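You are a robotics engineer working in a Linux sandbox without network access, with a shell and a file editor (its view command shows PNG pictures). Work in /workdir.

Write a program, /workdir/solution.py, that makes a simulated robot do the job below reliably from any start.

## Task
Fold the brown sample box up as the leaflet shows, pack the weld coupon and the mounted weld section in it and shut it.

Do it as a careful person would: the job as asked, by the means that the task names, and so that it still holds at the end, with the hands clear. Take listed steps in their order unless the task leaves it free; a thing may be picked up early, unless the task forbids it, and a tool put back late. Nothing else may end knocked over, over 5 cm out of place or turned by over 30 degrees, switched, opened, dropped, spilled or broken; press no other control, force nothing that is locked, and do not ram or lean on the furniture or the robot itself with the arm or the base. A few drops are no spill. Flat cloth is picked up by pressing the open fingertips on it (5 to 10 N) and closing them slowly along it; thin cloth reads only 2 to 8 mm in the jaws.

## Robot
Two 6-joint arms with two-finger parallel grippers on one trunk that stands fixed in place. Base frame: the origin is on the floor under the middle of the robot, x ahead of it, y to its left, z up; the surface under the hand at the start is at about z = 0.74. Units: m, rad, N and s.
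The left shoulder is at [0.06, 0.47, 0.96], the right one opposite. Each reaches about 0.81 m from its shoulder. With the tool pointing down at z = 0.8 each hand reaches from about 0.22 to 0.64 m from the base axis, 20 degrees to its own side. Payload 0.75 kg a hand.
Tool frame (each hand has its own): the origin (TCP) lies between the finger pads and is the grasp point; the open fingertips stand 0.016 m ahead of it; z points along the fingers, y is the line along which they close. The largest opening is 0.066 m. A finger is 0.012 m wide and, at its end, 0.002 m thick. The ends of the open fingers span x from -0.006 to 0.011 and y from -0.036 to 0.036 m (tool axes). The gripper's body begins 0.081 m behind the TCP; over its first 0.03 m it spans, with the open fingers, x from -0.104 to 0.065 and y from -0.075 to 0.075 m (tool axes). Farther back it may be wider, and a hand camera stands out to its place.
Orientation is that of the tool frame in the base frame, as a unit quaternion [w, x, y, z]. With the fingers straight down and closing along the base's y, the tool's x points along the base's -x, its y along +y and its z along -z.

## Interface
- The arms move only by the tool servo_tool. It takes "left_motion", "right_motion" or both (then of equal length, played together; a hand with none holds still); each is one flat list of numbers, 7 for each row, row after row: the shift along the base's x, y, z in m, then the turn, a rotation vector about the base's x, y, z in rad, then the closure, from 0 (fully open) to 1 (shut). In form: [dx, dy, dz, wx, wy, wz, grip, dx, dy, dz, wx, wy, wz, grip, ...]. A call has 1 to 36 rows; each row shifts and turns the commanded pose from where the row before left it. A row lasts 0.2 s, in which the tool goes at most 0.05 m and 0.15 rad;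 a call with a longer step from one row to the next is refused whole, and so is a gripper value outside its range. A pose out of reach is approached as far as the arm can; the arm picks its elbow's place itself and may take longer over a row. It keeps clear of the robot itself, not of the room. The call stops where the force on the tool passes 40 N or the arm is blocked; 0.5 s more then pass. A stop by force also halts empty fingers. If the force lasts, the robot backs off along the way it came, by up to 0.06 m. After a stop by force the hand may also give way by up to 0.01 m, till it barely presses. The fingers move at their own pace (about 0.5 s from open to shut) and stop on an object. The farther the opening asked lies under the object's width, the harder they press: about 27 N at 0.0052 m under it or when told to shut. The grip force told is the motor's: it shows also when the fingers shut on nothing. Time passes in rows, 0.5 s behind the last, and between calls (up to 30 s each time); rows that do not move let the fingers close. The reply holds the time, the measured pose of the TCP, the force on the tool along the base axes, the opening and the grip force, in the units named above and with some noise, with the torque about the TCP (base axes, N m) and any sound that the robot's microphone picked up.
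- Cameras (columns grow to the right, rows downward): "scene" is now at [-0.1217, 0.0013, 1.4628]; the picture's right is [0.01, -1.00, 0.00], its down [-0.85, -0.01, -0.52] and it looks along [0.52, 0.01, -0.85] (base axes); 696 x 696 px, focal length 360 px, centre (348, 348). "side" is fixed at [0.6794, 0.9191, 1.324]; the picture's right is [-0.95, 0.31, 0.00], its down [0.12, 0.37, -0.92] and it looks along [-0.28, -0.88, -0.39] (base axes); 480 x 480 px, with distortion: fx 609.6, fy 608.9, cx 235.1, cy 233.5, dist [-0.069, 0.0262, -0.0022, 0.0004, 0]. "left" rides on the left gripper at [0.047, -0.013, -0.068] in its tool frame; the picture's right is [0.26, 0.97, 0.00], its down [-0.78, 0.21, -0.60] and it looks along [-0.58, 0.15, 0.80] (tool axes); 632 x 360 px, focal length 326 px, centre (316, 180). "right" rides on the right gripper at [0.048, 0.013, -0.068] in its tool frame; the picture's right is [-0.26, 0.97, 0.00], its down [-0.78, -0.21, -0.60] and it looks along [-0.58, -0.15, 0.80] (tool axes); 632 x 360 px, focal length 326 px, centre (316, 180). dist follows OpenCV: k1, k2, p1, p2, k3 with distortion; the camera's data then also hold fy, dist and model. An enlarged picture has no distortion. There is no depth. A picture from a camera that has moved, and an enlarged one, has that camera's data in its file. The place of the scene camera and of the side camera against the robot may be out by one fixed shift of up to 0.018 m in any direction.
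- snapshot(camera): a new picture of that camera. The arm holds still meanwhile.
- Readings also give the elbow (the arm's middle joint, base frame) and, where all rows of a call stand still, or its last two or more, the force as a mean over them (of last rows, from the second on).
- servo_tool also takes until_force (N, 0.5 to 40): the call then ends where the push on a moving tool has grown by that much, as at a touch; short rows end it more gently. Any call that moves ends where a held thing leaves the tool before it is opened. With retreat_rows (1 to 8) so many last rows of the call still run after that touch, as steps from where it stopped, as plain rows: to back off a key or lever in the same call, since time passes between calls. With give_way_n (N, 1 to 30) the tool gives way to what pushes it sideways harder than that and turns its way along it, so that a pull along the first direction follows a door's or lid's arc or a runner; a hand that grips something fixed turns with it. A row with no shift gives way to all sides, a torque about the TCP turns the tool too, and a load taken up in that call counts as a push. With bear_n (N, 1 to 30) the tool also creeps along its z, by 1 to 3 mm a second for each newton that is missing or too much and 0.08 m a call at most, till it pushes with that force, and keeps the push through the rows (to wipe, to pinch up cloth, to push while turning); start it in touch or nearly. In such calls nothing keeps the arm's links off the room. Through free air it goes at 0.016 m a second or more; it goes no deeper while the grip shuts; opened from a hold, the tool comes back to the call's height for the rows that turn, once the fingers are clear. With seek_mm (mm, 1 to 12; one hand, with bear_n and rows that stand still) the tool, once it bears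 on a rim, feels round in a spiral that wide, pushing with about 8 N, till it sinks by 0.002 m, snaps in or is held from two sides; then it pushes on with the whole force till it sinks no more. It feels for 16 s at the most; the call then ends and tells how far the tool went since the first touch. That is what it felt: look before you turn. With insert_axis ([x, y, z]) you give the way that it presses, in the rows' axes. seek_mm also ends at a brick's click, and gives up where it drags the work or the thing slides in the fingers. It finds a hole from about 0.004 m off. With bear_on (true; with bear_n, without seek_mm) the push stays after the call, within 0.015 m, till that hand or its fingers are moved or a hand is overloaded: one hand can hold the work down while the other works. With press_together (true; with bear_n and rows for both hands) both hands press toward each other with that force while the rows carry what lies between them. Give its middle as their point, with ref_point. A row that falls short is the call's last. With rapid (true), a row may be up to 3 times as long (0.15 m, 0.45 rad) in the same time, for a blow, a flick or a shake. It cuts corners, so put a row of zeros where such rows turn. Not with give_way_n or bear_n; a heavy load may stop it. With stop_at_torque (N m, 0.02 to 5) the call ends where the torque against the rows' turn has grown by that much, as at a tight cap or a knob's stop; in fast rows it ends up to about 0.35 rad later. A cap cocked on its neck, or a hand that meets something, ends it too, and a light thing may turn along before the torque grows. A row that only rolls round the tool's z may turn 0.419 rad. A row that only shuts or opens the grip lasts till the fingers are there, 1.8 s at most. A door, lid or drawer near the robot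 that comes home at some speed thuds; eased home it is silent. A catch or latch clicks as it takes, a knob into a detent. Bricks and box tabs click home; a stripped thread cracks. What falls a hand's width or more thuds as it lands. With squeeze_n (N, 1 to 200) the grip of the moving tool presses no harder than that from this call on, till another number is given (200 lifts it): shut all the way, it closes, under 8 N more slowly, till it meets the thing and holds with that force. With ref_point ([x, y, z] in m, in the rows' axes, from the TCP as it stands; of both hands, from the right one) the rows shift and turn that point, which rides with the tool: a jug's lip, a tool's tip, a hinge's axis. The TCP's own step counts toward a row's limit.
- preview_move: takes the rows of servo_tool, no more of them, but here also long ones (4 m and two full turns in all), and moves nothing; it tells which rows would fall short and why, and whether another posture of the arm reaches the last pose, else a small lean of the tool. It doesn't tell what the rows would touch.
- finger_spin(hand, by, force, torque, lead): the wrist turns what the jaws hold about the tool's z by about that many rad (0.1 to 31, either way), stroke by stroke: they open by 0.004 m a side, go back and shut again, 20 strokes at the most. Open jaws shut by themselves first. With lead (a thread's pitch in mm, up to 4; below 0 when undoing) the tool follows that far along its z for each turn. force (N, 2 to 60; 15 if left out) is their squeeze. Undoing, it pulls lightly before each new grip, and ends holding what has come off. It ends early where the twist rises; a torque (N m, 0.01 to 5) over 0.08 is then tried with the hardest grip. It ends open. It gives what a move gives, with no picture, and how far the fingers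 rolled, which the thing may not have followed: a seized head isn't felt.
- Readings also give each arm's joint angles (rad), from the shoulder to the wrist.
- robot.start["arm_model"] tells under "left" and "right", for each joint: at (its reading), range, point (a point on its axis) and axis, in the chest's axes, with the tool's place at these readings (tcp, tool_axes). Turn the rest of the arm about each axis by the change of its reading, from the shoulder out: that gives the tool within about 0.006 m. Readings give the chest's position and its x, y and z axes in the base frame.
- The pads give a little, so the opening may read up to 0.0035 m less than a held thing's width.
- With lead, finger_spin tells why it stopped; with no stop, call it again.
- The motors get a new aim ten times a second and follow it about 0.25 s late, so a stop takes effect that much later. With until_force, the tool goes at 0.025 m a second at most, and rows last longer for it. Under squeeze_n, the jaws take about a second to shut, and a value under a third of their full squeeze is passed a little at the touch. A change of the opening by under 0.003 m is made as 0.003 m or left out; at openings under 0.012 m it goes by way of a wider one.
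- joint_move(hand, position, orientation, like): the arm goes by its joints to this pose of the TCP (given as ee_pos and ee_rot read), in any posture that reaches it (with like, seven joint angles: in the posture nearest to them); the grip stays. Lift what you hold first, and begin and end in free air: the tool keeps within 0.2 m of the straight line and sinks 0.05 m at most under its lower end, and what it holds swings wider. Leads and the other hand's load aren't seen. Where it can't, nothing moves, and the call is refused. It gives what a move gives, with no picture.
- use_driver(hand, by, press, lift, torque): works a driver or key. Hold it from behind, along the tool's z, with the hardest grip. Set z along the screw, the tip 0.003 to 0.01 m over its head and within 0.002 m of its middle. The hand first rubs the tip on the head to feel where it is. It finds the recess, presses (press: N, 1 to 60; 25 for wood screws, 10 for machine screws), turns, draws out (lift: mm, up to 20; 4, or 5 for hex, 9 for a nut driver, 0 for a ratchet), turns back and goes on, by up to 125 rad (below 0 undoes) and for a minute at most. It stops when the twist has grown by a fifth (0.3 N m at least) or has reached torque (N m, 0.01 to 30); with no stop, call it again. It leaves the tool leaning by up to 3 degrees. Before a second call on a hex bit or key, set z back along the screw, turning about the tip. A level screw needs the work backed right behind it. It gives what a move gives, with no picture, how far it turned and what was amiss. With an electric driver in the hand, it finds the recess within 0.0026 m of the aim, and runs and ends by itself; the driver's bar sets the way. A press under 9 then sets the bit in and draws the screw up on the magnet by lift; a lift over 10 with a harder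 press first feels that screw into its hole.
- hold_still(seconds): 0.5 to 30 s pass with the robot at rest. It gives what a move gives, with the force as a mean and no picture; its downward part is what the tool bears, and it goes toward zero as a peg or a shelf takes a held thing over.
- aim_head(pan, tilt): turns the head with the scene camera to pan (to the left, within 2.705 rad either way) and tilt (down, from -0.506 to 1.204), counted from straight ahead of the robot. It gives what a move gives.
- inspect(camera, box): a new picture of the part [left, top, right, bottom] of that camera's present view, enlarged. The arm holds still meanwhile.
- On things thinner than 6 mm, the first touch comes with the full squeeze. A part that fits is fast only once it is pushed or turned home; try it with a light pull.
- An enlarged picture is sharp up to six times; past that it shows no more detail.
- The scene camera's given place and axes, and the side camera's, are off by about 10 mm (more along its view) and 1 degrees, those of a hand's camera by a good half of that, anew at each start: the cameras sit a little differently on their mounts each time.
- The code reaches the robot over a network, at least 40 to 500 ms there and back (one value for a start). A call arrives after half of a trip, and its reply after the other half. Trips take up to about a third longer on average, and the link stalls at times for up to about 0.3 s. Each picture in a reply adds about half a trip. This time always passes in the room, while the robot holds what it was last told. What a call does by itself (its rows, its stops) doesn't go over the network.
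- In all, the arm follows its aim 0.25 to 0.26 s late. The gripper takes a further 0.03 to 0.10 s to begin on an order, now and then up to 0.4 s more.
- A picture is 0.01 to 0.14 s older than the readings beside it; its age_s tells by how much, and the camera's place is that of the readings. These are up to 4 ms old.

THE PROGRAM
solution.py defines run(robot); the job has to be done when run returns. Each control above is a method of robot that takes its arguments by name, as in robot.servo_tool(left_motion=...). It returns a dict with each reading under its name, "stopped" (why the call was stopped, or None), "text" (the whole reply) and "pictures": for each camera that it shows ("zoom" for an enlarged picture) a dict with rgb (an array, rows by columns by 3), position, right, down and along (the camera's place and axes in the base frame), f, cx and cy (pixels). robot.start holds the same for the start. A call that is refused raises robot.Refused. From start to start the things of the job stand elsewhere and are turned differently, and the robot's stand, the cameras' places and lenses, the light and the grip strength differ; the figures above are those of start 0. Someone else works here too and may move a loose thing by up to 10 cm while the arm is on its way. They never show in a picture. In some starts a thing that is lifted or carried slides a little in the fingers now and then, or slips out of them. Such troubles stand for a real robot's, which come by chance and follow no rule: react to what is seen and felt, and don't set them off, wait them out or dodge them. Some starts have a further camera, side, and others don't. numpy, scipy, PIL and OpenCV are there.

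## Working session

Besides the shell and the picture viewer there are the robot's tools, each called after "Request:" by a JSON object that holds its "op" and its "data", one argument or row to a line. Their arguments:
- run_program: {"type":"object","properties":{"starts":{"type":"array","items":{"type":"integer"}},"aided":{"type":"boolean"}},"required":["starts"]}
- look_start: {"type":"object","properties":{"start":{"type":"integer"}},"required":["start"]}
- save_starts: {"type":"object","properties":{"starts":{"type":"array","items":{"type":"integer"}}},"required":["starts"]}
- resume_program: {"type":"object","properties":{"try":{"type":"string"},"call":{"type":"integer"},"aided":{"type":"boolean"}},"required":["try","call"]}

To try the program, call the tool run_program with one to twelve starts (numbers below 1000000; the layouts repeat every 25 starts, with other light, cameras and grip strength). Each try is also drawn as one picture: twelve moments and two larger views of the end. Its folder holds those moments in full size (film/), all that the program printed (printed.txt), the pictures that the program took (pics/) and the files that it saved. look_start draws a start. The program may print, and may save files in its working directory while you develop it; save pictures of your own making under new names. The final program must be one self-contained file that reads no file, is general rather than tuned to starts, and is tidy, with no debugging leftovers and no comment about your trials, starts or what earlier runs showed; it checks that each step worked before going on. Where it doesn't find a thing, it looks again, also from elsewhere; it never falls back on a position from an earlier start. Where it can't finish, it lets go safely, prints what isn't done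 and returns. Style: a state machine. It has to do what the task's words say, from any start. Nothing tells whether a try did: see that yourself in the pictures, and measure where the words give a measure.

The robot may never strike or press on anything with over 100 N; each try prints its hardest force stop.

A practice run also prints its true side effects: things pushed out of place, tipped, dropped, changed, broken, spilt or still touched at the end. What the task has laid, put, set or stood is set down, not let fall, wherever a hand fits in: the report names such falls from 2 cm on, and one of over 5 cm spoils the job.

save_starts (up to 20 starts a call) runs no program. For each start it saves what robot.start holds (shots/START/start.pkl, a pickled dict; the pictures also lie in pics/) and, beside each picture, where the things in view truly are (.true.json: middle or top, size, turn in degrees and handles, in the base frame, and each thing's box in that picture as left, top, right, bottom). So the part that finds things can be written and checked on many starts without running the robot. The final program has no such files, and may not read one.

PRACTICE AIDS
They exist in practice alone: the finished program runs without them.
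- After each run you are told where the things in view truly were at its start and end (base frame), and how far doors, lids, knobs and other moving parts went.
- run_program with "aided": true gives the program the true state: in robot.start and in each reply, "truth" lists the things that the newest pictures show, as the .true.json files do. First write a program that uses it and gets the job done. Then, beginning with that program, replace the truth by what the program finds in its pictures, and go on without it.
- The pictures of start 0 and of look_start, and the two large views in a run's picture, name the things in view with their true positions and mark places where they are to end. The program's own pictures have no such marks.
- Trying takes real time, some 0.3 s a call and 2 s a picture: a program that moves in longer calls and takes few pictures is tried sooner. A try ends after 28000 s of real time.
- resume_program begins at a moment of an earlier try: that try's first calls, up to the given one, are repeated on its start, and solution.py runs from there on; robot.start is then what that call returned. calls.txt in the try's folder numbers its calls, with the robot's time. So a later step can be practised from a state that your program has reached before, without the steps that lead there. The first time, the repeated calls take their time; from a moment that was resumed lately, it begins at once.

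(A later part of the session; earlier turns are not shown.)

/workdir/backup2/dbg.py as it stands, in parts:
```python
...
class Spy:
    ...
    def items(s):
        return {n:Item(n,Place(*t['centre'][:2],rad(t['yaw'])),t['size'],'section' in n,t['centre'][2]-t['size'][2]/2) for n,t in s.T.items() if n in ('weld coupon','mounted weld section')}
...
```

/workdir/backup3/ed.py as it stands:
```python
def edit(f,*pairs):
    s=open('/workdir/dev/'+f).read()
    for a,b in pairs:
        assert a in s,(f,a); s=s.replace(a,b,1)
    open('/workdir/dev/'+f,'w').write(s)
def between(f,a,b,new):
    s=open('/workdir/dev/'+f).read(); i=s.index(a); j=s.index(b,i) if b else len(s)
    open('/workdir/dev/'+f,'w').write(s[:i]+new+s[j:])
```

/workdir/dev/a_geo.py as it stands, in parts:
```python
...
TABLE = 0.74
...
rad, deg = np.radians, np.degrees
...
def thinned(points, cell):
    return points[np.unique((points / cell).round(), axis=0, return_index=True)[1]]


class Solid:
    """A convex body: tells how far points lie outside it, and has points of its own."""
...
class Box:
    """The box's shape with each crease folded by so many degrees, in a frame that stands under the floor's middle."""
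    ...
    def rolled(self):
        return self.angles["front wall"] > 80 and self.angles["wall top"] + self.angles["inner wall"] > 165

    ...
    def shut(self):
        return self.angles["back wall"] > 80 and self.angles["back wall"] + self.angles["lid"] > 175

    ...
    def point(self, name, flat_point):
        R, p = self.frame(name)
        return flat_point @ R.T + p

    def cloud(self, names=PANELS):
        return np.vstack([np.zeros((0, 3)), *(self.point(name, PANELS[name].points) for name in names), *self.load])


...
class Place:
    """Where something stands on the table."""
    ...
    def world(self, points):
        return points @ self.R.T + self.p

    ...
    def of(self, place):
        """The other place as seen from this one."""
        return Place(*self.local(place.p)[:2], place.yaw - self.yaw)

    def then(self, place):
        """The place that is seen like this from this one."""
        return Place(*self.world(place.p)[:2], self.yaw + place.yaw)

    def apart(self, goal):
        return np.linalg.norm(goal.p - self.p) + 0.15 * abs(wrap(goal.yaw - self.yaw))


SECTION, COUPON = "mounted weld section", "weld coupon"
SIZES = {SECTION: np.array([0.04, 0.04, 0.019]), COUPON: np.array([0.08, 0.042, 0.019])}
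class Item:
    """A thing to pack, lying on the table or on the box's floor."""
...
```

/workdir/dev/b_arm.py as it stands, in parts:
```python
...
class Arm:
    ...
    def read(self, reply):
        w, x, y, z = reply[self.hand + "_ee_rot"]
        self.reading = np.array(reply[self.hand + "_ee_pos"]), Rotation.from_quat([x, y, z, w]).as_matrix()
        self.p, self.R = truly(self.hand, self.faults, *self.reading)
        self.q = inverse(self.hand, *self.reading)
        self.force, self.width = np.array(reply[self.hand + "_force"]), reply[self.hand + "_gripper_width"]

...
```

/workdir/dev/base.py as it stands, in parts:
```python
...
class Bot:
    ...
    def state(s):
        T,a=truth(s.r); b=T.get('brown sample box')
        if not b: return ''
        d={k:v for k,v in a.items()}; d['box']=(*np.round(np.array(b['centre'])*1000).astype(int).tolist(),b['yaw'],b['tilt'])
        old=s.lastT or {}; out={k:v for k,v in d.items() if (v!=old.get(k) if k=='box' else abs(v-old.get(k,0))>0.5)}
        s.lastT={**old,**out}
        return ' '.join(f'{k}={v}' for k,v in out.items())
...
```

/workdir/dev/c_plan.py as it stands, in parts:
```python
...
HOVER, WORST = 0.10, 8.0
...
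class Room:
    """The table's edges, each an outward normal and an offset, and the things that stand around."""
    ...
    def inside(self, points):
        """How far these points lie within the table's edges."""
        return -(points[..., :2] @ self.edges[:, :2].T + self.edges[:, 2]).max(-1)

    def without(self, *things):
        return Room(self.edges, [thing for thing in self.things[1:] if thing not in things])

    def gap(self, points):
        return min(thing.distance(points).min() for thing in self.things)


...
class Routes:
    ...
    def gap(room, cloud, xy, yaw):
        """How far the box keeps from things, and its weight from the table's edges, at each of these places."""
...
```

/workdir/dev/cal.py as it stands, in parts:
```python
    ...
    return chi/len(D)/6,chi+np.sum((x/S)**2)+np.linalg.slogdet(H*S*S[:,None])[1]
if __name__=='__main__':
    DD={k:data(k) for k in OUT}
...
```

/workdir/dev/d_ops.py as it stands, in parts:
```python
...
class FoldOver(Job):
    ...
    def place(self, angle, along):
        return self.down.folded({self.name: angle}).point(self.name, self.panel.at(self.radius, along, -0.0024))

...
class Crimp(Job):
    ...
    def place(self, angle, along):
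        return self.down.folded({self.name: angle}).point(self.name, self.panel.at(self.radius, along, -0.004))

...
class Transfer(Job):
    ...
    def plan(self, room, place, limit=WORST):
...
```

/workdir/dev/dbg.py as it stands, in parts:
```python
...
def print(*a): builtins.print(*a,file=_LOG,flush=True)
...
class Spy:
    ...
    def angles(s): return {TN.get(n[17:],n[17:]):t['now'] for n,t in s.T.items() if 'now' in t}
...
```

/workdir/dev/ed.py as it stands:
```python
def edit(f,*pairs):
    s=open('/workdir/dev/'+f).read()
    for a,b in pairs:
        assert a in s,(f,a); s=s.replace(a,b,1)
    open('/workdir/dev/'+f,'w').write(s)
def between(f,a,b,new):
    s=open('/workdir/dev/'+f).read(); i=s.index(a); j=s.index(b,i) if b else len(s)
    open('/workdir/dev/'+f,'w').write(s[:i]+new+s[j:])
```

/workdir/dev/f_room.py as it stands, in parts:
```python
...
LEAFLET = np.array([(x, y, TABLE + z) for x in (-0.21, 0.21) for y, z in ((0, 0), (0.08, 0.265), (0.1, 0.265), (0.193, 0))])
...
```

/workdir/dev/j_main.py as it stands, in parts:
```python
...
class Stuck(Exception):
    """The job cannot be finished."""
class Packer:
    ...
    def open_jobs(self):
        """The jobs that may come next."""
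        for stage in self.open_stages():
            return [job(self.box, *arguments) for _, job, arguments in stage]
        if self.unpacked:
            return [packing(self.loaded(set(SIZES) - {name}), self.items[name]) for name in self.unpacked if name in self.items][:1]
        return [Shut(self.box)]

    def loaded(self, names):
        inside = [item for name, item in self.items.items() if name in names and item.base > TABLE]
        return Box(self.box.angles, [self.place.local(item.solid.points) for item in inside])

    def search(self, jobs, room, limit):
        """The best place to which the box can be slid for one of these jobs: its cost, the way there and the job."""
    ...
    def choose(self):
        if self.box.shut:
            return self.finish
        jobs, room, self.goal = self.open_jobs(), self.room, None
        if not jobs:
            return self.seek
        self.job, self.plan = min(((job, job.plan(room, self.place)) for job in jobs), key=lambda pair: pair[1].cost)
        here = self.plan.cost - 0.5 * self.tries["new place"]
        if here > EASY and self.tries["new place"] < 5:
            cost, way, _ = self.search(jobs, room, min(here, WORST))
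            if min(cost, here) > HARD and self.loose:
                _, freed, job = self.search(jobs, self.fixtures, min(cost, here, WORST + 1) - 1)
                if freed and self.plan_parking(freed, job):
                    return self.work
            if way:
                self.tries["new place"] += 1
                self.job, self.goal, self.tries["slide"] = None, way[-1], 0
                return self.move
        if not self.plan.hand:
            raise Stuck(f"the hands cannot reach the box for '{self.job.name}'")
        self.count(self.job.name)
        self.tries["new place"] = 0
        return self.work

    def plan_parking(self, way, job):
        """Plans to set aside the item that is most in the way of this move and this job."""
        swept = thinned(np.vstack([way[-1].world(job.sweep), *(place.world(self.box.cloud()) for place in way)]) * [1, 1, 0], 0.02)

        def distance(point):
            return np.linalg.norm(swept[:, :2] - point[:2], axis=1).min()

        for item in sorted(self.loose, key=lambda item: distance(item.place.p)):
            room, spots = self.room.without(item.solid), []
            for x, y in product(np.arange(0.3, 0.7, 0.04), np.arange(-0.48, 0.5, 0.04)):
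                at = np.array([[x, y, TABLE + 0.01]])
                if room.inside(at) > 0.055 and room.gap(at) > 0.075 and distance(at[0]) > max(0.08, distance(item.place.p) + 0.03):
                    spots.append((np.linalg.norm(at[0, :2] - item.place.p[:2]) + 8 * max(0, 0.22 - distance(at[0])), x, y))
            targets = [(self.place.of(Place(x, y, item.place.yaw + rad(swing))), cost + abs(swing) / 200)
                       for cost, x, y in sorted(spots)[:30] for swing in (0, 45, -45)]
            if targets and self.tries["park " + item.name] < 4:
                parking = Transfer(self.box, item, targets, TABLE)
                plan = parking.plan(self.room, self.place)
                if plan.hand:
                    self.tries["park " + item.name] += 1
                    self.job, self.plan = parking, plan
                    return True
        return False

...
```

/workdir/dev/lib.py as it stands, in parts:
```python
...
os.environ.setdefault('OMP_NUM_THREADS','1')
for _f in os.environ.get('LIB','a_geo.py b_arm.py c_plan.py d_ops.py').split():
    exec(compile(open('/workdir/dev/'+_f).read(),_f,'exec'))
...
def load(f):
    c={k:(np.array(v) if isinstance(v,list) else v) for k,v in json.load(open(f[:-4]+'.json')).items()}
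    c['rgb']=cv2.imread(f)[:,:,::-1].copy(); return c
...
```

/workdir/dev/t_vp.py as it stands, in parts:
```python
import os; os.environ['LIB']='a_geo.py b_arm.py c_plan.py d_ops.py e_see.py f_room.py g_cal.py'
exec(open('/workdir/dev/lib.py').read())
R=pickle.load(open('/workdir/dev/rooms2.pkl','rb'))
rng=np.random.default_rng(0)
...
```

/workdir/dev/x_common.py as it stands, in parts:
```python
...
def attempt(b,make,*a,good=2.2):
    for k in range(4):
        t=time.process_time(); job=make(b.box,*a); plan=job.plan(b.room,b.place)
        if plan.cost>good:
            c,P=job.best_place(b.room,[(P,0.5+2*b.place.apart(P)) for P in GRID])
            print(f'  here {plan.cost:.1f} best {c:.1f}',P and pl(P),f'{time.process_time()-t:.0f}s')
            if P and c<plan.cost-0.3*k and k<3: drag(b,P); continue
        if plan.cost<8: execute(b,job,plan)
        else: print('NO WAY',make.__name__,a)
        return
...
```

Request:
{"op": "run_program", "data": {
  "starts": [0,9,11,20],
  "aided": true
}}

```text
start 0: the program ran to its end; ended at 208 s after 96 calls; force stops 0; side effects: none; picture: runs/055_start0/film.png
truly, at the start (base frame, m): brown sample box middle [0.432, -0.221, 0.741], turned 137.0 degrees; weld coupon middle [0.432, 0.088, 0.749], turned -180.0 degrees; brown sample box inside top [0.43, -0.223, 0.743], turned 137.0 degrees; mounted weld section middle [0.384, 0.005, 0.749], turned 178.0 degrees; sample box leaflet middle [0.556, -0.446, 0.873], turned -137.0 degrees; brown sample box back wall middle [0.359, -0.299, 0.741], turned to -0.0 degrees (shut 90.0, open 0.0); brown sample box left back ear middle [0.444, -0.377, 0.741], turned to 0.0 degrees (shut 90.0, open 0.0); brown sample box left side middle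 [0.516, -0.301, 0.741], turned to 0.0 degrees (shut 90.0, open 0.0); brown sample box lid middle [0.29, -0.372, 0.741], turned to 0.0 degrees (shut 90.0, open 0.0); brown sample box left lid wing middle [0.365, -0.446, 0.741], turned to 0.0 degrees (shut 90.0, open 0.0); brown sample box right front ear middle [0.421, -0.064, 0.741], turned to -0.0 degrees (shut 90.0, open 0.0); brown sample box right back ear middle [0.275, -0.219, 0.741], turned to 0.0 degrees (shut 90.0, open 0.0); brown sample box right side middle [0.347, -0.142, 0.741], turned to 0.0 degrees (shut 90.0, open 0.0); brown sample box right lid wing middle [0.211, -0.302, 0.741], turned to 0.0 degrees (shut 90.0, open 0.0); brown sample box front wall middle [0.504, -0.144, 0.741], turned to -0.0 degrees (shut 90.0, open 0.0); brown sample box left front ear middle [0.589, -0.222, 0.741], turned to -0.0 degrees (shut 90.0, open 0.0)
truly, at the end (base frame, m): brown sample box middle [0.432, -0.221, 0.741], turned 137.0 degrees; weld coupon middle [0.432, 0.088, 0.749], turned -180.0 degrees; brown sample box inside top [0.43, -0.223, 0.743], turned 137.0 degrees; mounted weld section middle [0.384, 0.005, 0.749], turned 178.0 degrees; brown sample box lid flap middle [0.225, -0.442, 0.741], turned to 0.0 degrees (shut 90.0, open 0.0); brown sample box lid middle [0.29, -0.372, 0.741], turned to 0.0 degrees (shut 90.0, open 0.0); brown sample box left lid wing middle [0.365, -0.446, 0.741], turned to 0.0 degrees (shut 90.0, open 0.0); brown sample box right lid wing middle [0.211, -0.302, 0.741], turned to 0.0 degrees (shut 90.0, open 0.0); brown sample box back wall middle [0.359, -0.299, 0.741], turned to -0.0 degrees (shut 90.0, open 0.0); brown sample box left back ear middle [0.444, -0.377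, 0.741], turned to 0.0 degrees (shut 90.0, open 0.0); sample box leaflet middle [0.556, -0.446, 0.873], turned -137.0 degrees; brown sample box right back ear middle [0.275, -0.219, 0.741], turned to 0.0 degrees (shut 90.0, open 0.0); brown sample box left side middle [0.516, -0.301, 0.741], turned to 0.0 degrees (shut 90.0, open 0.0); brown sample box right side middle [0.347, -0.142, 0.741], turned to 0.0 degrees (shut 90.0, open 0.0)
truly, parts that move: brown sample box back wall turns from 90 (shut) to 0 (open) degrees: -0 at the start, -0 to -0 on the way, -0 at the end; brown sample box left back ear turns from 90 (shut) to 0 (open) degrees: 0 at the start, 0 to 0 on the way, 0 at the end; brown sample box left side turns from 90 (shut) to 0 (open) degrees: 0 at the start, 0 to 0 on the way, 0 at the end; brown sample box lid turns from 90 (shut) to 0 (open) degrees: 0 at the start, 0 to 0 on the way, 0 at the end; brown sample box left lid wing turns from 90 (shut) to 0 (open) degrees: 0 at the start, 0 to 0 on the way, 0 at the end; brown sample box right front ear turns from 90 (shut) to 0 (open) degrees: -0 at the start, -0 to -0 on the way, -0 at the end; brown sample box right back ear turns from 90 (shut) to 0 (open) degrees: 0 at the start, 0 to 0 on the way, 0 at the end; brown sample box right side turns from 90 (shut) to 0 (open) degrees: 0 at the start, 0 to 0 on the way, 0 at the end

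start 9: the program crashed; ended at 158 s after 79 calls; force stops 0; side effects: none; picture: runs/055_start9/film.png
truly, at the start (base frame, m): brown sample box middle [0.362, -0.177, 0.741], turned 164.0 degrees; weld coupon middle [0.517, 0.048, 0.749], turned 12.0 degrees; brown sample box inside top [0.361, -0.179, 0.743], turned 164.0 degrees; mounted weld section middle [0.67, 0.137, 0.749], turned 95.0 degrees; brown sample box left side middle [0.473, -0.209, 0.741], turned to 0.0 degrees (shut 90.0, open 0.0); brown sample box front wall middle [0.39, -0.076, 0.741], turned to -0.0 degrees (shut 90.0, open 0.0); brown sample box back wall middle [0.333, -0.279, 0.741], turned to -0.0 degrees (shut 90.0, open 0.0); brown sample box wall top middle [0.398, -0.049, 0.741], turned to -0.0 degrees (shut 90.0, open 0.0); brown sample box left front ear middle [0.502, -0.105, 0.741], turned to -0.0 degrees (shut 90.0, open 0.0); brown sample box right side middle [0.25, -0.146, 0.741], turned to 0.0 degrees (shut 90.0, open 0.0); brown sample box left back ear middle [0.444, -0.31, 0.741], turned to 0.0 degrees (shut 90.0, open 0.0); brown sample box inner wall middle [0.405, -0.023, 0.741], turned to 0.0 degrees (shut 90.0, open 0.0); brown sample box right front ear middle [0.28, -0.042, 0.741], turned to -0.0 degrees (shut 90.0, open 0.0); brown sample box right back ear middle [0.222, -0.247, 0.741], turned to 0.0 degrees (shut 90.0, open 0.0); brown sample box lid middle [0.305, -0.376, 0.741], turned to 0.0 degrees (shut 90.0, open 0.0); brown sample box left lid wing middle [0.406, -0.407, 0.741], turned to 0.0 degrees (shut 90.0, open 0.0)
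truly, at the end (base frame, m): brown sample box middle [0.362, -0.177, 0.741], turned 164.0 degrees; weld coupon middle [0.517, 0.048, 0.749], turned 12.0 degrees; brown sample box inside top [0.361, -0.179, 0.743], turned 164.0 degrees; mounted weld section middle [0.67, 0.137, 0.749], turned 95.0 degrees; brown sample box lid middle [0.305, -0.376, 0.741], turned to 0.0 degrees (shut 90.0, open 0.0); brown sample box lid flap middle [0.279, -0.468, 0.741], turned to 0.0 degrees (shut 90.0, open 0.0); brown sample box right lid wing middle [0.203, -0.35, 0.741], turned to 0.0 degrees (shut 90.0, open 0.0); brown sample box left lid wing middle [0.406, -0.407, 0.741], turned to 0.0 degrees (shut 90.0, open 0.0); brown sample box back wall middle [0.333, -0.279, 0.741], turned to -0.0 degrees (shut 90.0, open 0.0); brown sample box right back ear middle [0.222, -0.247, 0.741], turned to 0.0 degrees (shut 90.0, open 0.0); brown sample box left back ear middle [0.444, -0.31, 0.741], turned to 0.0 degrees (shut 90.0, open 0.0); brown sample box right side middle [0.25, -0.146, 0.741], turned to 0.0 degrees (shut 90.0, open 0.0); brown sample box left side middle [0.473, -0.209, 0.741], turned to 0.0 degrees (shut 90.0, open 0.0); sample box leaflet middle [0.636, -0.428, 0.873], turned -141.0 degrees
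truly, parts that move: brown sample box left side turns from 90 (shut) to 0 (open) degrees: 0 at the start, 0 to 0 on the way, 0 at the end; brown sample box front wall turns from 90 (shut) to 0 (open) degrees: -0 at the start, -0 to -0 on the way, -0 at the end; brown sample box back wall turns from 90 (shut) to 0 (open) degrees: -0 at the start, -0 to -0 on the way, -0 at the end; brown sample box wall top turns from 90 (shut) to 0 (open) degrees: -0 at the start, -0 to -0 on the way, -0 at the end; brown sample box left front ear turns from 90 (shut) to 0 (open) degrees: -0 at the start, -0 to -0 on the way, -0 at the end; brown sample box right side turns from 90 (shut) to 0 (open) degrees: 0 at the start, 0 to 0 on the way, 0 at the end; brown sample box left back ear turns from 90 (shut) to 0 (open) degrees: 0 at the start, 0 to 0 on the way, 0 at the end; brown sample box inner wall turns from 90 (shut) to 0 (open) degrees: 0 at the start, 0 to 0 on the way, 0 at the end
Traceback (most recent call last):
  File "solution.py", line 2504, in run
    Packer(Spy(robot)).run()
    ~~~~~~~~~~~~~~~~~~~~~~^^
  File "solution.py", line 2245, in run
    state = state()
  File "solution.py", line 2384, in move
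    job, self.plan = sliding(self.box, self.room, Routes(self.room, self.box, self.place).way_to(self.goal))
                     ~~~~~~~^^^^^^^^^^^^^^^^^^^^^^^^^^^^^^^^^^^^^^^^^^^^^^^^^^^^^^^^^^^^^^^^^^^^^^^^^^^^^^^^
  File "solution.py", line 1069, in sliding
    walls = [name for name in ("left side", "right side") if 60 < box.angles[name] < 112] + ["front wall"] * box.rolled
                                                                                            ~~~~~~~~~~~~~~~^~~~~~~~~~~~
TypeError: can't multiply sequence by non-int of type 'numpy.bool'

start 11: the program crashed; ended at 257 s after 135 calls; force stops 0; side effects: none; picture: runs/055_start11/film.png
truly, at the start (base frame, m): brown sample box middle [0.435, 0.037, 0.741], turned 165.0 degrees; weld coupon middle [0.573, 0.251, 0.749], turned -176.0 degrees; brown sample box inside top [0.434, 0.035, 0.743], turned 165.0 degrees; mounted weld section middle [0.345, 0.286, 0.749], turned -17.0 degrees; brown sample box right back ear middle [0.296, -0.035, 0.741], turned to 0.0 degrees (shut 90.0, open 0.0); brown sample box back wall middle [0.408, -0.066, 0.741], turned to -0.0 degrees (shut 90.0, open 0.0); brown sample box right side middle [0.323, 0.066, 0.741], turned to 0.0 degrees (shut 90.0, open 0.0); brown sample box right lid wing middle [0.279, -0.139, 0.741], turned to 0.0 degrees (shut 90.0, open 0.0); brown sample box lid middle [0.382, -0.163, 0.741], turned to 0.0 degrees (shut 90.0, open 0.0); brown sample box left back ear middle [0.519, -0.095, 0.741], turned to 0.0 degrees (shut 90.0, open 0.0); brown sample box right front ear middle [0.351, 0.17, 0.741], turned to -0.0 degrees (shut 90.0, open 0.0); brown sample box left lid wing middle [0.483,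 -0.193, 0.741], turned to 0.0 degrees (shut 90.0, open 0.0); brown sample box inner wall middle [0.476, 0.191, 0.741], turned to 0.0 degrees (shut 90.0, open 0.0); brown sample box left side middle [0.547, 0.007, 0.741], turned to 0.0 degrees (shut 90.0, open 0.0); brown sample box lid flap middle [0.357, -0.255, 0.741], turned to 0.0 degrees (shut 90.0, open 0.0); brown sample box front wall middle [0.462, 0.139, 0.741], turned to -0.0 degrees (shut 90.0, open 0.0)
truly, at the end (base frame, m): brown sample box middle [0.434, 0.038, 0.742], turned 165.0 degrees; weld coupon middle [0.573, 0.251, 0.749], turned -176.0 degrees; brown sample box inside top [0.433, 0.037, 0.743], turned 165.0 degrees; mounted weld section middle [0.345, 0.286, 0.749], turned -17.0 degrees; brown sample box lid flap middle [0.36, -0.241, 0.808], turned to 1.0 degrees (shut 90.0, open 0.0); brown sample box right front ear middle [0.35, 0.172, 0.742], turned to 0.0 degrees (shut 90.0, open 0.0); brown sample box right lid wing middle [0.28, -0.131, 0.772], turned to 0.0 degrees (shut 90.0, open 0.0); brown sample box lid middle [0.383, -0.155, 0.771], turned to 22.6 degrees (shut 90.0, open 0.0); brown sample box left lid wing middle [0.484, -0.185, 0.772], turned to 0.1 degrees (shut 90.0, open 0.0); brown sample box inner wall middle [0.475, 0.193, 0.742], turned to -0.0 degrees (shut 90.0, open 0.0); brown sample box wall top middle [0.468, 0.167, 0.742], turned to -0.0 degrees (shut 90.0, open 0.0); brown sample box front wall middle [0.461, 0.141, 0.742], turned to 0.0 degrees (shut 90.0, open 0.0)
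truly, parts that move: brown sample box right back ear turns from 90 (shut) to 0 (open) degrees: 0 at the start, 0 to 0.1 on the way, 0.1 at the end; brown sample box back wall turns from 90 (shut) to 0 (open) degrees: -0 at the start, -0.1 to 0.1 on the way, -0 at the end; brown sample box right side turns from 90 (shut) to 0 (open) degrees: 0 at the start, 0 to 0.1 on the way, 0.1 at the end; brown sample box right lid wing turns from 90 (shut) to 0 (open) degrees: 0 at the start, 0 to 0 on the way, 0 at the end; brown sample box lid turns from 90 (shut) to 0 (open) degrees: 0 at the start, 0 to 57.3 on the way, 22.6 at the end; brown sample box left back ear turns from 90 (shut) to 0 (open) degrees: 0 at the start, 0 to 0.1 on the way, 0.1 at the end; brown sample box right front ear turns from 90 (shut) to 0 (open) degrees: -0 at the start, -0 to -0 on the way, 0 at the end; brown sample box left lid wing turns from 90 (shut) to 0 (open) degrees: 0 at the start, 0 to 0.1 on the way, 0.1 at the end
Traceback (most recent call last):
  File "solution.py", line 2504, in run
    Packer(Spy(robot)).run()
    ~~~~~~~~~~~~~~~~~~~~~~^^
  File "solution.py", line 2245, in run
    state = state()
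  File "solution.py", line 2384, in move
    job, self.plan = sliding(self.box, self.room, Routes(self.room, self.box, self.place).way_to(self.goal))
                     ~~~~~~~^^^^^^^^^^^^^^^^^^^^^^^^^^^^^^^^^^^^^^^^^^^^^^^^^^^^^^^^^^^^^^^^^^^^^^^^^^^^^^^^
  File "solution.py", line 1069, in sliding
    walls = [name for name in ("left side", "right side") if 60 < box.angles[name] < 112] + ["front wall"] * box.rolled
                                                                                            ~~~~~~~~~~~~~~~^~~~~~~~~~~~
TypeError: can't multiply sequence by non-int of type 'numpy.bool'

start 20: the program crashed; ended at 162 s after 78 calls; force stops 0; side effects: none; picture: runs/055_start20/film.png
truly, at the start (base frame, m): brown sample box middle [0.378, -0.14, 0.741], turned 128.0 degrees; weld coupon middle [0.557, 0.194, 0.749], turned 22.0 degrees; brown sample box inside top [0.377, -0.141, 0.743], turned 128.0 degrees; mounted weld section middle [0.592, 0.088, 0.749], turned 29.0 degrees; brown sample box right front ear middle [0.391, 0.018, 0.741], turned to -0.0 degrees (shut 90.0, open 0.0); brown sample box right side middle [0.307, -0.048, 0.741], turned to 0.0 degrees (shut 90.0, open 0.0); brown sample box back wall middle [0.295, -0.205, 0.741], turned to -0.0 degrees (shut 90.0, open 0.0); brown sample box right back ear middle [0.224, -0.113, 0.741], turned to 0.0 degrees (shut 90.0, open 0.0); brown sample box front wall middle [0.461, -0.075, 0.741], turned to -0.0 degrees (shut 90.0, open 0.0); brown sample box left side middle [0.449, -0.231, 0.741], turned to 0.0 degrees (shut 90.0, open 0.0); brown sample box wall top middle [0.483, -0.058, 0.741], turned to -0.0 degrees (shut 90.0, open 0.0); brown sample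 box left back ear middle [0.366, -0.295, 0.741], turned to 0.0 degrees (shut 90.0, open 0.0); brown sample box lid middle [0.215, -0.267, 0.741], turned to 0.0 degrees (shut 90.0, open 0.0); brown sample box inner wall middle [0.504, -0.041, 0.741], turned to 0.0 degrees (shut 90.0, open 0.0); brown sample box right lid wing middle [0.148, -0.185, 0.741], turned to 0.0 degrees (shut 90.0, open 0.0); brown sample box left front ear middle [0.534, -0.165, 0.741], turned to -0.0 degrees (shut 90.0, open 0.0)
truly, at the end (base frame, m): brown sample box middle [0.378, -0.14, 0.741], turned 128.0 degrees; weld coupon middle [0.557, 0.194, 0.749], turned 22.0 degrees; brown sample box inside top [0.377, -0.141, 0.743], turned 128.0 degrees; mounted weld section middle [0.592, 0.088, 0.749], turned 29.0 degrees; brown sample box left lid wing middle [0.278, -0.352, 0.741], turned to 0.0 degrees (shut 90.0, open 0.0); brown sample box left back ear middle [0.366, -0.295, 0.741], turned to 0.0 degrees (shut 90.0, open 0.0); brown sample box lid flap middle [0.14, -0.326, 0.741], turned to 0.0 degrees (shut 90.0, open 0.0); brown sample box lid middle [0.215, -0.267, 0.741], turned to 0.0 degrees (shut 90.0, open 0.0); brown sample box back wall middle [0.295, -0.205, 0.741], turned to -0.0 degrees (shut 90.0, open 0.0); brown sample box left side middle [0.449, -0.231, 0.741], turned to 0.0 degrees (shut 90.0, open 0.0); brown sample box right lid wing middle [0.148, -0.185, 0.741], turned to 0.0 degrees (shut 90.0, open 0.0); brown sample box right back ear middle [0.224, -0.113, 0.741], turned to 0.0 degrees (shut 90.0, open 0.0)
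truly, parts that move: brown sample box right front ear turns from 90 (shut) to 0 (open) degrees: -0 at the start, -0 to -0 on the way, -0 at the end; brown sample box right side turns from 90 (shut) to 0 (open) degrees: 0 at the start, 0 to 0 on the way, 0 at the end; brown sample box back wall turns from 90 (shut) to 0 (open) degrees: -0 at the start, -0 to -0 on the way, -0 at the end; brown sample box right back ear turns from 90 (shut) to 0 (open) degrees: 0 at the start, 0 to 0 on the way, 0 at the end; brown sample box front wall turns from 90 (shut) to 0 (open) degrees: -0 at the start, -0 to -0 on the way, -0 at the end; brown sample box left side turns from 90 (shut) to 0 (open) degrees: 0 at the start, 0 to 0 on the way, 0 at the end; brown sample box wall top turns from 90 (shut) to 0 (open) degrees: -0 at the start, -0 to -0 on the way, -0 at the end; brown sample box left back ear turns from 90 (shut) to 0 (open) degrees: 0 at the start, 0 to 0 on the way, 0 at the end
Traceback (most recent call last):
  File "solution.py", line 2504, in run
    Packer(Spy(robot)).run()
    ~~~~~~~~~~~~~~~~~~~~~~^^
  File "solution.py", line 2245, in run
    state = state()
  File "solution.py", line 2384, in move
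    job, self.plan = sliding(self.box, self.room, Routes(self.room, self.box, self.place).way_to(self.goal))
                     ~~~~~~~^^^^^^^^^^^^^^^^^^^^^^^^^^^^^^^^^^^^^^^^^^^^^^^^^^^^^^^^^^^^^^^^^^^^^^^^^^^^^^^^
  File "solution.py", line 1069, in sliding
    walls = [name for name in ("left side", "right side") if 60 < box.angles[name] < 112] + ["front wall"] * box.rolled
                                                                                            ~~~~~~~~~~~~~~~^~~~~~~~~~~~
TypeError: can't multiply sequence by non-int of type 'numpy.bool'
```

```bash
cd /workdir; grep -v "^[0-9]* \(travel\|tour\)" runs/055_start0/out.txt | cut -c1-220; for s in 9 11 20; do grep "^  " runs/055_start$s/out.txt | cut -c1-220; done
```

```text
2 survey   
  calibrated 63 (430,-221,137) (432,-221,137) [[-1.0, 0.0, 0.24], [-0.71, 0.71, 0.12], [0.73, -0.68, -0.82], [0.71, 0.7, -0.63]] [[[0.65, -0.24], [0.34, -0.52]]]
  look 65 (430,-221,137)   | err(0,0,-0.0) 
  item 67 mounted weld section (381,4,0)  err 2mm 0d tilt 0
  item 67 weld coupon (429,86,0)  err 3mm 0d tilt 0
69 seek_items   
72 seek_items   
75 seek_items   
78 seek_items   
82 seek_items   
85 seek_items   
88 seek_items   
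91 seek_items   
  seek ['mounted weld section', 'weld coupon'] ['weld coupon']
  item 93 weld coupon (429,86,0)  err 2mm 0d tilt 0
cannot go on: the hands cannot reach the box for 'lid'
94 free l[559 -354 271] e[0 0 0] F[-2 0 0] | r[-18 256 273] e[0 0 0] F[-2 -4 2]  
95 leave l[559 -354 271] e[0 0 0] F[-1 -1 0] | r[-18 257 273] e[0 1 -1] F[-2 -3 1]  
not done: fold the right side, fold the left side, fold the right front ear, fold the left front ear, fold the front wall, fold the inner wall, fold the right back ear, fold the left back ear, fold the right wing, fold t
  calibrated 64 (363,-185,163) (362,-177,164) [[-1.0, 0.0, 0.24], [-0.69, 0.72, 0.22], [0.72, 0.7, -0.74]] [[[0.75, -0.24], [0.42, -0.49]]]
  look 66 (363,-185,163)   | err(0,0,0.0) 
  item 68 mounted weld section (678,122,0)  err 1mm 0d tilt 0
  item 68 weld coupon (521,36,10)  err 1mm -1d tilt 0
  seek ['mounted weld section', 'weld coupon'] ['mounted weld section', 'weld coupon']
  item 79 mounted weld section (678,119,0)  err 4mm 0d tilt 0
  item 79 weld coupon (523,34,10)  err 3mm -1d tilt 0
  calibrated 62 (439,39,165) (435,37,165) [[-1.0, 0.0, 0.24], [-0.01, 1.0, -0.58], [-1.0, -0.0, 0.27]] [[[0.64, 0.11], [0.64, -0.31]]]
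  look 64 (439,39,165)   | err(0,0,-0.0) 
  item 66 mounted weld section (348,286,0)  err 2mm 0d tilt 0
  item 66 weld coupon (575,251,4)  err 3mm -0d tilt 0
  seek ['mounted weld section', 'weld coupon'] ['mounted weld section', 'weld coupon']
  item 75 mounted weld section (346,287,0)  err 2mm 0d tilt 0
  item 75 weld coupon (576,252,4)  err 1mm -0d tilt 0
  do 75 t=150 cpu=16 RaiseLid lid 0.2 (439,39,165)  r dir-90 tilt12 q[32 25 121 19 27 30] | l dir120 tilt30 q[-52 54 67 -21 32 -109] |
  look 105 (438,40,165)   | err(0,-0,-0.1) 
  do 105 t=201 cpu=20 RaiseLid lid 0.2 (438,40,165)  r dir-90 tilt12 q[32 25 121 19 27 31] | l dir120 tilt30 q[-52 54 68 -21 32 -109] |
  look 135 (438,41,165)  lid=23 | err(0,-0,0.1) 
  calibrated 63 (375,-138,128) (378,-140,128) [[-1.0, 0.0, 0.24], [-0.71, 0.7, 0.16], [0.7, 0.71, -0.78]] [[[0.72, -0.1], [0.47, -0.43]]]
  look 65 (375,-138,128)   | err(-0,-0,0.0) 
  item 67 mounted weld section (585,90,0)  err 3mm -0d tilt 0
  item 67 weld coupon (549,194,22)  err 4mm -0d tilt 0
  seek ['mounted weld section', 'weld coupon'] ['mounted weld section', 'weld coupon']
  item 78 mounted weld section (588,87,0)  err 4mm -0d tilt 0
  item 78 weld coupon (554,192,18)  err 5mm -4d tilt 0
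```

```bash
cd /workdir/dev; python3 - <<'EOF'
from ed import *
edit('a_geo.py',('return self.angles["front wall"] > 80 and self.angles["wall top"] + self.angles["inner wall"] > 165','return bool(self.angles["front wall"] > 80 and self.angles["wall top"] + self.angles["inner wall"] > 165)'),
('return self.angles["back wall"] > 80 and self.angles["back wall"] + self.angles["lid"] > 175','return bool(self.angles["back wall"] > 80 and self.angles["back wall"] + self.angles["lid"] > 175)'))
EOF
cat > t_plan.py <<'EOF'
"""planner dry run with ideal outcomes: t_plan.py STARTS (or run names); NOISE=seed shifts the estimates"""
import os; os.environ['LIB']='a_geo.py b_arm.py c_plan.py d_ops.py e_see.py f_room.py g_cal.py h_box.py i_eyes.py j_main.py'
exec(open('/workdir/dev/lib.py').read())
import time
R=pickle.load(open('/workdir/dev/rooms2.pkl','rb'))
SH={'right ':'R','left ':'L','front ':'f','back ':'b','inner wall':'roll','mounted weld section':'sec','weld coupon':'cou','side':'s','ear':'e','wing':'w','wall':'w'}
def short(n):
    for a,b in SH.items(): n=n.replace(a,b)
    return n
class Sim(Packer):
    def __init__(s,n):
        c=None
        if not n.isdigit(): c=pickle.load(open(f'/workdir/runs/{n}/state.pkl','rb')); n=n.split('start')[1]
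        n=int(n); E,L,T=R[n%25]; s.tries=Counter(); s.box=Box(); b=T['brown sample box']; seed=int(os.environ.get('NOISE',0)); s.rng=np.random.default_rng(n+100*seed)
        G=Place(*s.rng.normal(0,0.005,2)*(seed>0)); L=Place(*(np.array(L)+s.rng.normal(0,[0.004,0.004,0.015])*(seed>0)))
        s.fixtures=Room(E,[Solid(G.then(L).world(LEAFLET),1)])
        if c: G=Place(*c['gauge']); s.fixtures=Room(c['edges'],[Solid(t,1) for t in c['things']])
        s.place=G.then(Place(*b['centre'][:2],rad(b['yaw']))); s.items={k:Item(k,G.then(Place(*T[k]['centre'][:2],rad(T[k]['yaw'])))) for k in SIZES}; s.folded=set(); s.job=s.goal=None; s.out=[]
    def look(s):
        s.job=None; s.box=Box({k:np.float64(v) for k,v in s.box.angles.items()}); s.box=s.loaded(SIZES)
        return s.move if s.goal and s.place.apart(s.goal)>0.03 else s.choose
    def work(s):
        j,p=s.job,s.plan
        if j.way:
            new=j.way[-1].then(Place(*s.rng.normal(0,0.003,2),s.rng.normal(0,0.02)))
            for k,i in s.items.items():
                if i.base>TABLE: s.items[k]=Item(k,new.then(s.place.of(i.place)),i.base)
            s.place=new; s.out.append(f"{type(j).__name__[0]}{p.cost:.0f}({new.p[0]*100:.0f},{new.p[1]*100:.0f},{deg(new.yaw)%360:.0f})")
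        else:
            if isinstance(j,Transfer): s.items[j.name]=p.target
            s.out.append(('PARK-' if getattr(j,'base',0)==TABLE else '')+f"{short(j.name)}:{p.cost:.1f}")
        s.box=j.outcome; return s.look
    def finish(s): return None
    def run(s):
        st=s.choose; s.t0=time.process_time()
        try:
            while st:
                st=st()
                if len(s.out)>60 or time.process_time()-s.t0>240: raise Stuck('endless')
        except Stuck as e: s.out.append('STUCK '+str(e))
if __name__=='__main__':
  for n in sys.argv[1:]:
    t=time.process_time(); s=Sim(n); s.run(); print(n,f'{time.process_time()-t:.0f}s',' '.join(s.out),flush=True)
EOF
(python3 t_plan.py 0 & python3 t_plan.py 055_start0; wait); grep -A32 "do 75" ../runs/055_start11/out.txt | cut -c1-200
```

```text
0 42s PARK-sec:0.6 D4(51,-13,128) D2(53,-10,127) lid:3.1 PARK-cou:0.9 Rs:0.9 C1(54,-4,107) C0(53,1,77) Ls:0.9 C0(49,-5,48) Lfe:0.6 C0(41,-13,7) Rfe:0.4 fw:1.5 roll:0.2 C0(39,2,7) Rbe:0.5 C0(39,-7,177) Lbe:0.5 C0(52,6,127) Lw:0.6 C0(56,5,137) flap:0.8 C2(60,-0,107) Rw:0.9 C2(55,8,145) bw:2.9 sec:1.2 cou:1.7 C0(51,8,166) shut:0.0
055_start0 88s PARK-sec:3.0 D4(51,-13,128) D2(53,-10,127) lid:3.0 PARK-cou:1.1 Rs:0.9 C1(54,-4,107) C0(53,1,77) Ls:0.9 C0(49,-5,48) Lfe:0.6 C0(41,-13,7) Rfe:0.4 fw:1.5 roll:0.2 C0(39,-1,7) Rbe:0.7 C0(39,-7,177) Lbe:0.5 C0(51,6,126) Lw:0.6 C0(49,5,147) flap:0.7 C0(58,-0,107) Rw:0.9 C0(49,2,135) bw:3.1 C0(44,3,126) sec:2.2 cou:0.0 C0(44,3,168) shut:0.0
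  do 75 t=150 cpu=16 RaiseLid lid 0.2 (439,39,165)  r dir-90 tilt12 q[32 25 121 19 27 30] | l dir120 tilt30 q[-52 54 67 -21 32 -109] |
76 travel r[0 327 99] e[0 5 -1] F[2 3 1] | l[5 105 106] e[5 2 0] F[5 -4 0]  
78 touch l[2 105 12] e[2 2 -2] F[2 -3 2]  
79 settle l[0 103 12] e[0 0 -2] F[-2 1 1]  
80 touch l[-2 103 11] e[-2 0 4] F[1 -2 2]  
81 touch l[-1 102 7] e[-1 -1 3] F[3 -2 2]  
82 touch l[-1 102 5] e[-1 -1 4] F[5 -3 4] box=(435,36,165.0,0) 
83 touch l[-3 103 5] e[-3 0 7] F[2 -2 5] box=(436,35,165.0,0) 
84 press l[-2 102 5] e[-2 -1 -1] F[-2 3 19] box=(435,36,165.0,0) 
85 press l[-1 102 5] e[-1 -1 -1] F[-1 0 22] box=(435,37,165.0,0) 
86 touch r[-1 332 7] e[-1 1 -2] F[-1 -1 2]  
87 settle r[1 331 7] e[1 1 -2] F[0 0 1]  
88 touch r[2 332 2] e[2 2 -1] F[1 1 2]  
89 touch r[1 332 0] e[1 1 1] F[2 1 3]  
90 touch r[1 332 0] e[1 1 3] F[3 6 14]  
91 meet_edge r[1 332 0] e[1 1 1] F[-2 -2 -4]  
92 meet_edge r[2 330 1] e[1 0 1] F[2 3 2] | l[-1 102 5] e[-1 -1 -1] F[0 0 23]  
93 meet_edge r[1 326 1] e[1 -2 1] F[2 3 2] | l[-1 102 5] e[-1 -1 -1] F[-1 0 23]  
94 meet_edge r[0 322 1] e[-1 -3 2] F[0 3 1] | l[-1 102 5] e[-1 -1 -1] F[0 -2 26]  
95 meet_edge r[0 322 1] e[-1 2 1] F[1 8 1] | l[-1 102 5] e[-1 -1 -1] F[-1 -3 25]  
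96 meet_edge r[0 322 1] e[-1 1 1] F[4 13 2] | l[-1 102 5] e[-1 -1 -1] F[0 -5 23]  
97 perform r[6 228 159] e[7 -4 -5] F[3 4 -1]  
98 perform   
99 perform r[0 231 166] e[0 -1 1] F[-2 -4 -1] | l[-1 102 5] e[-1 -1 -1] F[0 1 23]  
100 let_go r[1 281 185] e[1 0 -1] F[-3 -5 -1]  
101 let_go l[0 101 23] e[1 -1 -2] F[-7 5 -4] box=(434,38,165.0,0) 
102 leave r[1 282 185] e[1 1 0] F[-3 -5 -1] | l[-1 101 121] e[0 0 1] F[-7 5 -2]  
103 travel r[36 521 274] e[0 3 0] F[-3 -1 1] | l[262 -328 274] e[-1 -2 0] F[-4 1 0]  
  look 105 (438,40,165)   | err(0,-0,-0.1) 
  do 105 t=201 cpu=20 RaiseLid lid 0.2 (438,40,165)  r dir-90 tilt12 q[32 25 121 19 27 31] | l dir120 tilt30 q[-52 54 68 -21 32 -109] |
106 travel r[-1 325 98] e[-1 3 -2] F[1 1 1] | l[4 103 106] e[4 0 0] F[6 -5 1]  
108 touch l[4 101 12] e[4 -2 -2] F[3 -4 2]  
109 settle l[0 104 13] e[0 1 0] F[5 -4 1]  
```

```bash
cd /workdir/dev; cat > /tmp/t2.py <<'EOF'
__name__='x'; exec(open('/workdir/dev/t_plan.py').read())
s=Sim('055_start0'); print([(k,i.place.p,deg(i.place.yaw)) for k,i in s.items.items()],s.place.p,deg(s.place.yaw))
s.items={SECTION:Item(SECTION,Place(.381,.004,0)),COUPON:Item(COUPON,Place(.429,.086,0))}
jobs=s.open_jobs(); t=time.time()
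print(jobs[0].plan(s.room,s.place).cost)
r=s.search(jobs,s.room,WORST); print(r[0],time.time()-t)
c,freed,job=s.search(jobs,s.fixtures,WORST); print(c,[(p.p[:2].round(2),round(deg(p.yaw))) for p in freed],time.time()-t)
swept = thinned(np.vstack([freed[-1].world(job.sweep), *(place.world(s.box.cloud()) for place in freed)]) * [1, 1, 0], 0.02)
def distance(point): return np.linalg.norm(swept[:, :2] - point[:2], axis=1).min()
for item in s.loose:
    room=s.room.without(item.solid); print(item.name,distance(item.place.p))
    for x, y in product(np.arange(0.3, 0.7, 0.04), np.arange(-0.48, 0.5, 0.04)):
        at = np.array([[x, y, TABLE + 0.01]])
        if room.inside(at) > 0.045 and room.gap(at) > 0.06 and distance(at[0]) > 0.05: print('  ',round(x,2),round(y,2),room.inside(at).round(3),room.gap(at).round(3),distance(at[0]).round(3))
print(s.plan_parking(freed,job))
EOF
python3 /tmp/t2.py
```

```text
[('mounted weld section', array([0.382, 0.005, 0.   ]), np.float64(177.9757055333137)), ('weld coupon', array([0.43 , 0.088, 0.   ]), np.float64(-180.0242944666863))] [ 0.43  -0.221  0.   ] 136.9757055333137
inf
7.252083780842215 0.4596850872039795
1.7213856451097298 [(array([ 0.43, -0.22]), 137), (array([ 0.43, -0.19]), 137), (array([ 0.43, -0.16]), 137), (array([ 0.43, -0.13]), 137), (array([ 0.43, -0.1 ]), 147), (array([ 0.43, -0.07]), 157), (array([ 0.41, -0.04]), 167), (array([ 0.39, -0.01]), 177), (array([0.39, 0.02]), 177)] 1.0178639888763428
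mounted weld section 0.012283690324167108
   0.5 0.24 [0.066] 0.133 0.051
   0.54 0.2 [0.11] 0.093 0.055
   0.54 0.24 [0.082] 0.133 0.074
   0.54 0.28 [0.054] 0.173 0.106
   0.58 0.16 [0.11] 0.111 0.054
   0.58 0.2 [0.082] 0.111 0.079
   0.58 0.24 [0.054] 0.133 0.107
   0.62 0.12 [0.11] 0.151 0.073
   0.62 0.16 [0.082] 0.151 0.091
   0.62 0.2 [0.053] 0.151 0.109
   0.66 -0.04 [0.194] 0.137 0.052
   0.66 -0.0 [0.166] 0.165 0.065
   0.66 0.04 [0.138] 0.191 0.075
   0.66 0.08 [0.11] 0.191 0.085
   0.66 0.12 [0.081] 0.191 0.104
   0.66 0.16 [0.053] 0.191 0.129
weld coupon 0.016176843816594434
   0.5 0.24 [0.066] 0.245 0.051
   0.54 0.2 [0.11] 0.223 0.055
   0.54 0.24 [0.082] 0.26 0.074
   0.54 0.28 [0.054] 0.297 0.106
   0.58 0.16 [0.11] 0.225 0.054
   0.58 0.2 [0.082] 0.24 0.079
   0.58 0.24 [0.054] 0.276 0.107
   0.62 0.12 [0.11] 0.247 0.073
   0.62 0.16 [0.082] 0.262 0.091
   0.62 0.2 [0.053] 0.277 0.109
   0.66 -0.04 [0.194] 0.137 0.052
   0.66 -0.0 [0.166] 0.165 0.065
   0.66 0.04 [0.138] 0.194 0.075
   0.66 0.08 [0.11] 0.222 0.085
   0.66 0.12 [0.081] 0.251 0.104
   0.66 0.16 [0.053] 0.279 0.129
True
```

```bash
cd /workdir/dev; tail -5 ../runs/055_start0/calls.txt; cat > /tmp/t2.py <<'EOF'
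__name__='x'; exec(open('/workdir/dev/t_plan.py').read())
s=Sim('055_start0')
f=open('/workdir/runs/055_start0/state.pkl','rb'); [pickle.load(f) for _ in range(2)]; r=pickle.load(f); print({k:round(float(v),1) for k,v in r['angles'].items()})
s.box=Box(r['angles']); s.place=Place(*r['place'])
s.items={SECTION:Item(SECTION,Place(.381,.004,0)),COUPON:Item(COUPON,Place(.429,.086,0))}
jobs=s.open_jobs(); t=time.time()
print(jobs[0].plan(s.room,s.place).cost)
r=s.search(jobs,s.room,WORST); print(r[0],time.time()-t)
c,freed,job=s.search(jobs,s.fixtures,WORST); print(c,[(p.p[:2].round(2),round(deg(p.yaw))) for p in freed],time.time()-t)
print(s.plan_parking(freed,job))
s.run(); print(s.out)
EOF
python3 /tmp/t2.py
```

```text
92 197.8 s snapshot
93 202.0 s servo_tool
94 205.0 s servo_tool
95 206.3 s servo_tool
96 207.6 s servo_tool
{'front wall': -0.0, 'wall top': 0.0, 'inner wall': 0.0, 'back wall': 0.0, 'lid': 0.0, 'flap': -0.0, 'right side': 0.0, 'right front ear': 0.0, 'right back ear': -0.0, 'right wing': -0.0, 'left side': -0.0, 'left front ear': 0.0, 'left back ear': 0.0, 'left wing': 0.0}
inf
inf 0.43116044998168945
1.6667387963754239 [(array([ 0.43, -0.22]), 137), (array([ 0.43, -0.19]), 137), (array([ 0.43, -0.16]), 137), (array([ 0.43, -0.13]), 137), (array([ 0.43, -0.1 ]), 137), (array([ 0.43, -0.07]), 137), (array([ 0.43, -0.04]), 147), (array([ 0.43, -0.01]), 157), (array([0.43, 0.02]), 167)] 0.9384093284606934
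False
["STUCK the hands cannot reach the box for 'lid'"]
```

```bash
cd /workdir/dev; python3 - <<'EOF'
from ed import *
edit('j_main.py',("product(np.arange(0.3, 0.7, 0.04), np.arange(-0.48, 0.5, 0.04))","product(np.arange(0.3, 0.7, 0.03), np.arange(-0.48, 0.5, 0.03))"),
("room.inside(at) > 0.055 and room.gap(at) > 0.075 and distance(at[0]) > max(0.08, distance(item.place.p) + 0.03):","room.inside(at) > 0.055 and room.gap(at) > 0.075 and distance(at[0]) > max(0.05, distance(item.place.p) + 0.03):"),
("sorted(spots)[:30]","sorted(spots)[:40]"),
("if freed and self.plan_parking(freed, job):","if freed and (self.plan_parking(freed, job) or self.plan_parking(freed[:len(freed) // 2 + 1], job)):"))
EOF
python3 /tmp/t2.py | tail -2 | cut -c1-700 & (NOISE=1 python3 t_plan.py 0; NOISE=2 python3 t_plan.py 0) ; wait
```

```text
0 7s PARK-cou:0.3 D3(44,-19,128) STUCK the hands cannot reach the box for 'lid'
True
['PARK-sec:1.6', 'PARK-cou:2.6', 'D2(41,-16,148)', 'D1(35,-4,177)', 'D0(33,-0,187)', 'lid:0.2', 'D2(45,-6,156)', 'D1(51,-7,128)', 'Rs:0.8', 'C1(52,3,67)', 'Ls:0.9', 'C0(48,-3,47)', 'Lfe:0.6', 'C0(38,-13,7)', 'Rfe:0.4', 'fw:0.8', 'roll:0.2', 'C0(40,2,6)', 'Rbe:0.5', 'C0(42,-7,167)', 'Lbe:0.5', 'C0(52,-1,116)', 'Lw:0.6', 'Rw:1.5', 'C0(44,8,155)', 'flap:0.9', 'bw:3.1', 'sec:0.2', 'C0(39,2,156)', 'cou:1.4', 'shut:0.1']
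0 34s PARK-sec:1.2 D3(51,-13,125) D3(54,-10,127) lid:3.5 PARK-cou:0.7 Rs:0.9 C2(54,-5,106) C0(54,2,76) Ls:1.0 C0(48,-7,47) Lfe:0.6 C0(40,-7,356) Rfe:0.4 fw:0.5 roll:0.3 C0(40,5,6) Rbe:0.5 C1(42,-7,167) Lbe:0.5 C0(53,-7,107) Lw:0.6 Rw:1.1 C1(52,5,136) flap:1.0 bw:3.1 sec:1.4 cou:1.9 C0(48,4,165) shut:0.0
```

```bash
cd /workdir/dev; cat > /tmp/t2.py <<'EOF'
__name__='x'; exec(open('/workdir/dev/t_plan.py').read())
_s=Sim.search
def search(s,jobs,room,limit):
    r=_s(s,jobs,room,limit); print('search',len(room.things),round(limit,1),round(r[0],1),r[1] and [(*(p.p[:2]*100).round().astype(int).tolist(),round(deg(p.yaw))) for p in r[1]]); return r
Sim.search=search
_p=Sim.plan_parking
def pp(s,way,job):
    r=_p(s,way,job); print('park',len(way),r,[(i.name[0],i.place.p[:2]) for i in s.loose], r and s.plan.target.place.p); return r
Sim.plan_parking=pp
_m=Sim.move
def mv(s):
    r=_m(s); print('move',s.plan.cost,s.place.p,deg(s.place.yaw)); return r
Sim.move=mv
s=Sim(sys.argv[1]); s.run(); print(s.out)
EOF
NOISE=1 python3 /tmp/t2.py 0
```

```text
search 4 8.0 inf None
search 2 8.0 1.7 [(43, -22, 137), (43, -19, 137), (41, -16, 147), (39, -13, 157), (37, -10, 167), (35, -7, 177), (33, -4, 187), (33, -1, 187)]
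park 8 True [('m', array([0.378, 0.006])), ('w', array([0.426, 0.089]))] [0.6  0.33 0.  ]
search 4 8.0 3.2 [(43, -22, 137), (45, -19, 487), (47, -16, 487), (49, -16, 487), (51, -13, 487), (53, -13, 487), (55, -10, 487), (57, -7, 137), (59, -4, 137), (61, -1, 137), (61, 2, 147), (61, 5, 147), (61, 8, 157)]
move 3.420430168062181 [ 0.426 -0.22   0.   ] 137.0
move inf [ 0.443 -0.188  0.   ] 487.8078400729184
search 4 8.0 3.6 [(44, -19, 488), (46, -16, 488), (48, -16, 488), (50, -13, 488), (52, -13, 488), (54, -10, 488), (56, -7, 498), (58, -4, 498), (60, -1, 498), (60, 2, 508)]
move inf [ 0.443 -0.188  0.   ] 487.8078400729184
search 4 8.0 3.6 [(44, -19, 488), (46, -16, 488), (48, -16, 488), (50, -13, 488), (52, -13, 488), (54, -10, 488), (56, -7, 498), (58, -4, 498), (60, -1, 498), (60, 2, 508)]
move inf [ 0.443 -0.188  0.   ] 487.8078400729184
search 4 8.0 3.6 [(44, -19, 488), (46, -16, 488), (48, -16, 488), (50, -13, 488), (52, -13, 488), (54, -10, 488), (56, -7, 498), (58, -4, 498), (60, -1, 498), (60, 2, 508)]
move inf [ 0.443 -0.188  0.   ] 487.8078400729184
search 4 8.0 3.6 [(44, -19, 488), (46, -16, 488), (48, -16, 488), (50, -13, 488), (52, -13, 488), (54, -10, 488), (56, -7, 498), (58, -4, 498), (60, -1, 498), (60, 2, 508)]
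move inf [ 0.443 -0.188  0.   ] 487.8078400729184
['PARK-cou:0.3', 'D3(44,-19,128)', "STUCK the hands cannot reach the box for 'lid'"]
```

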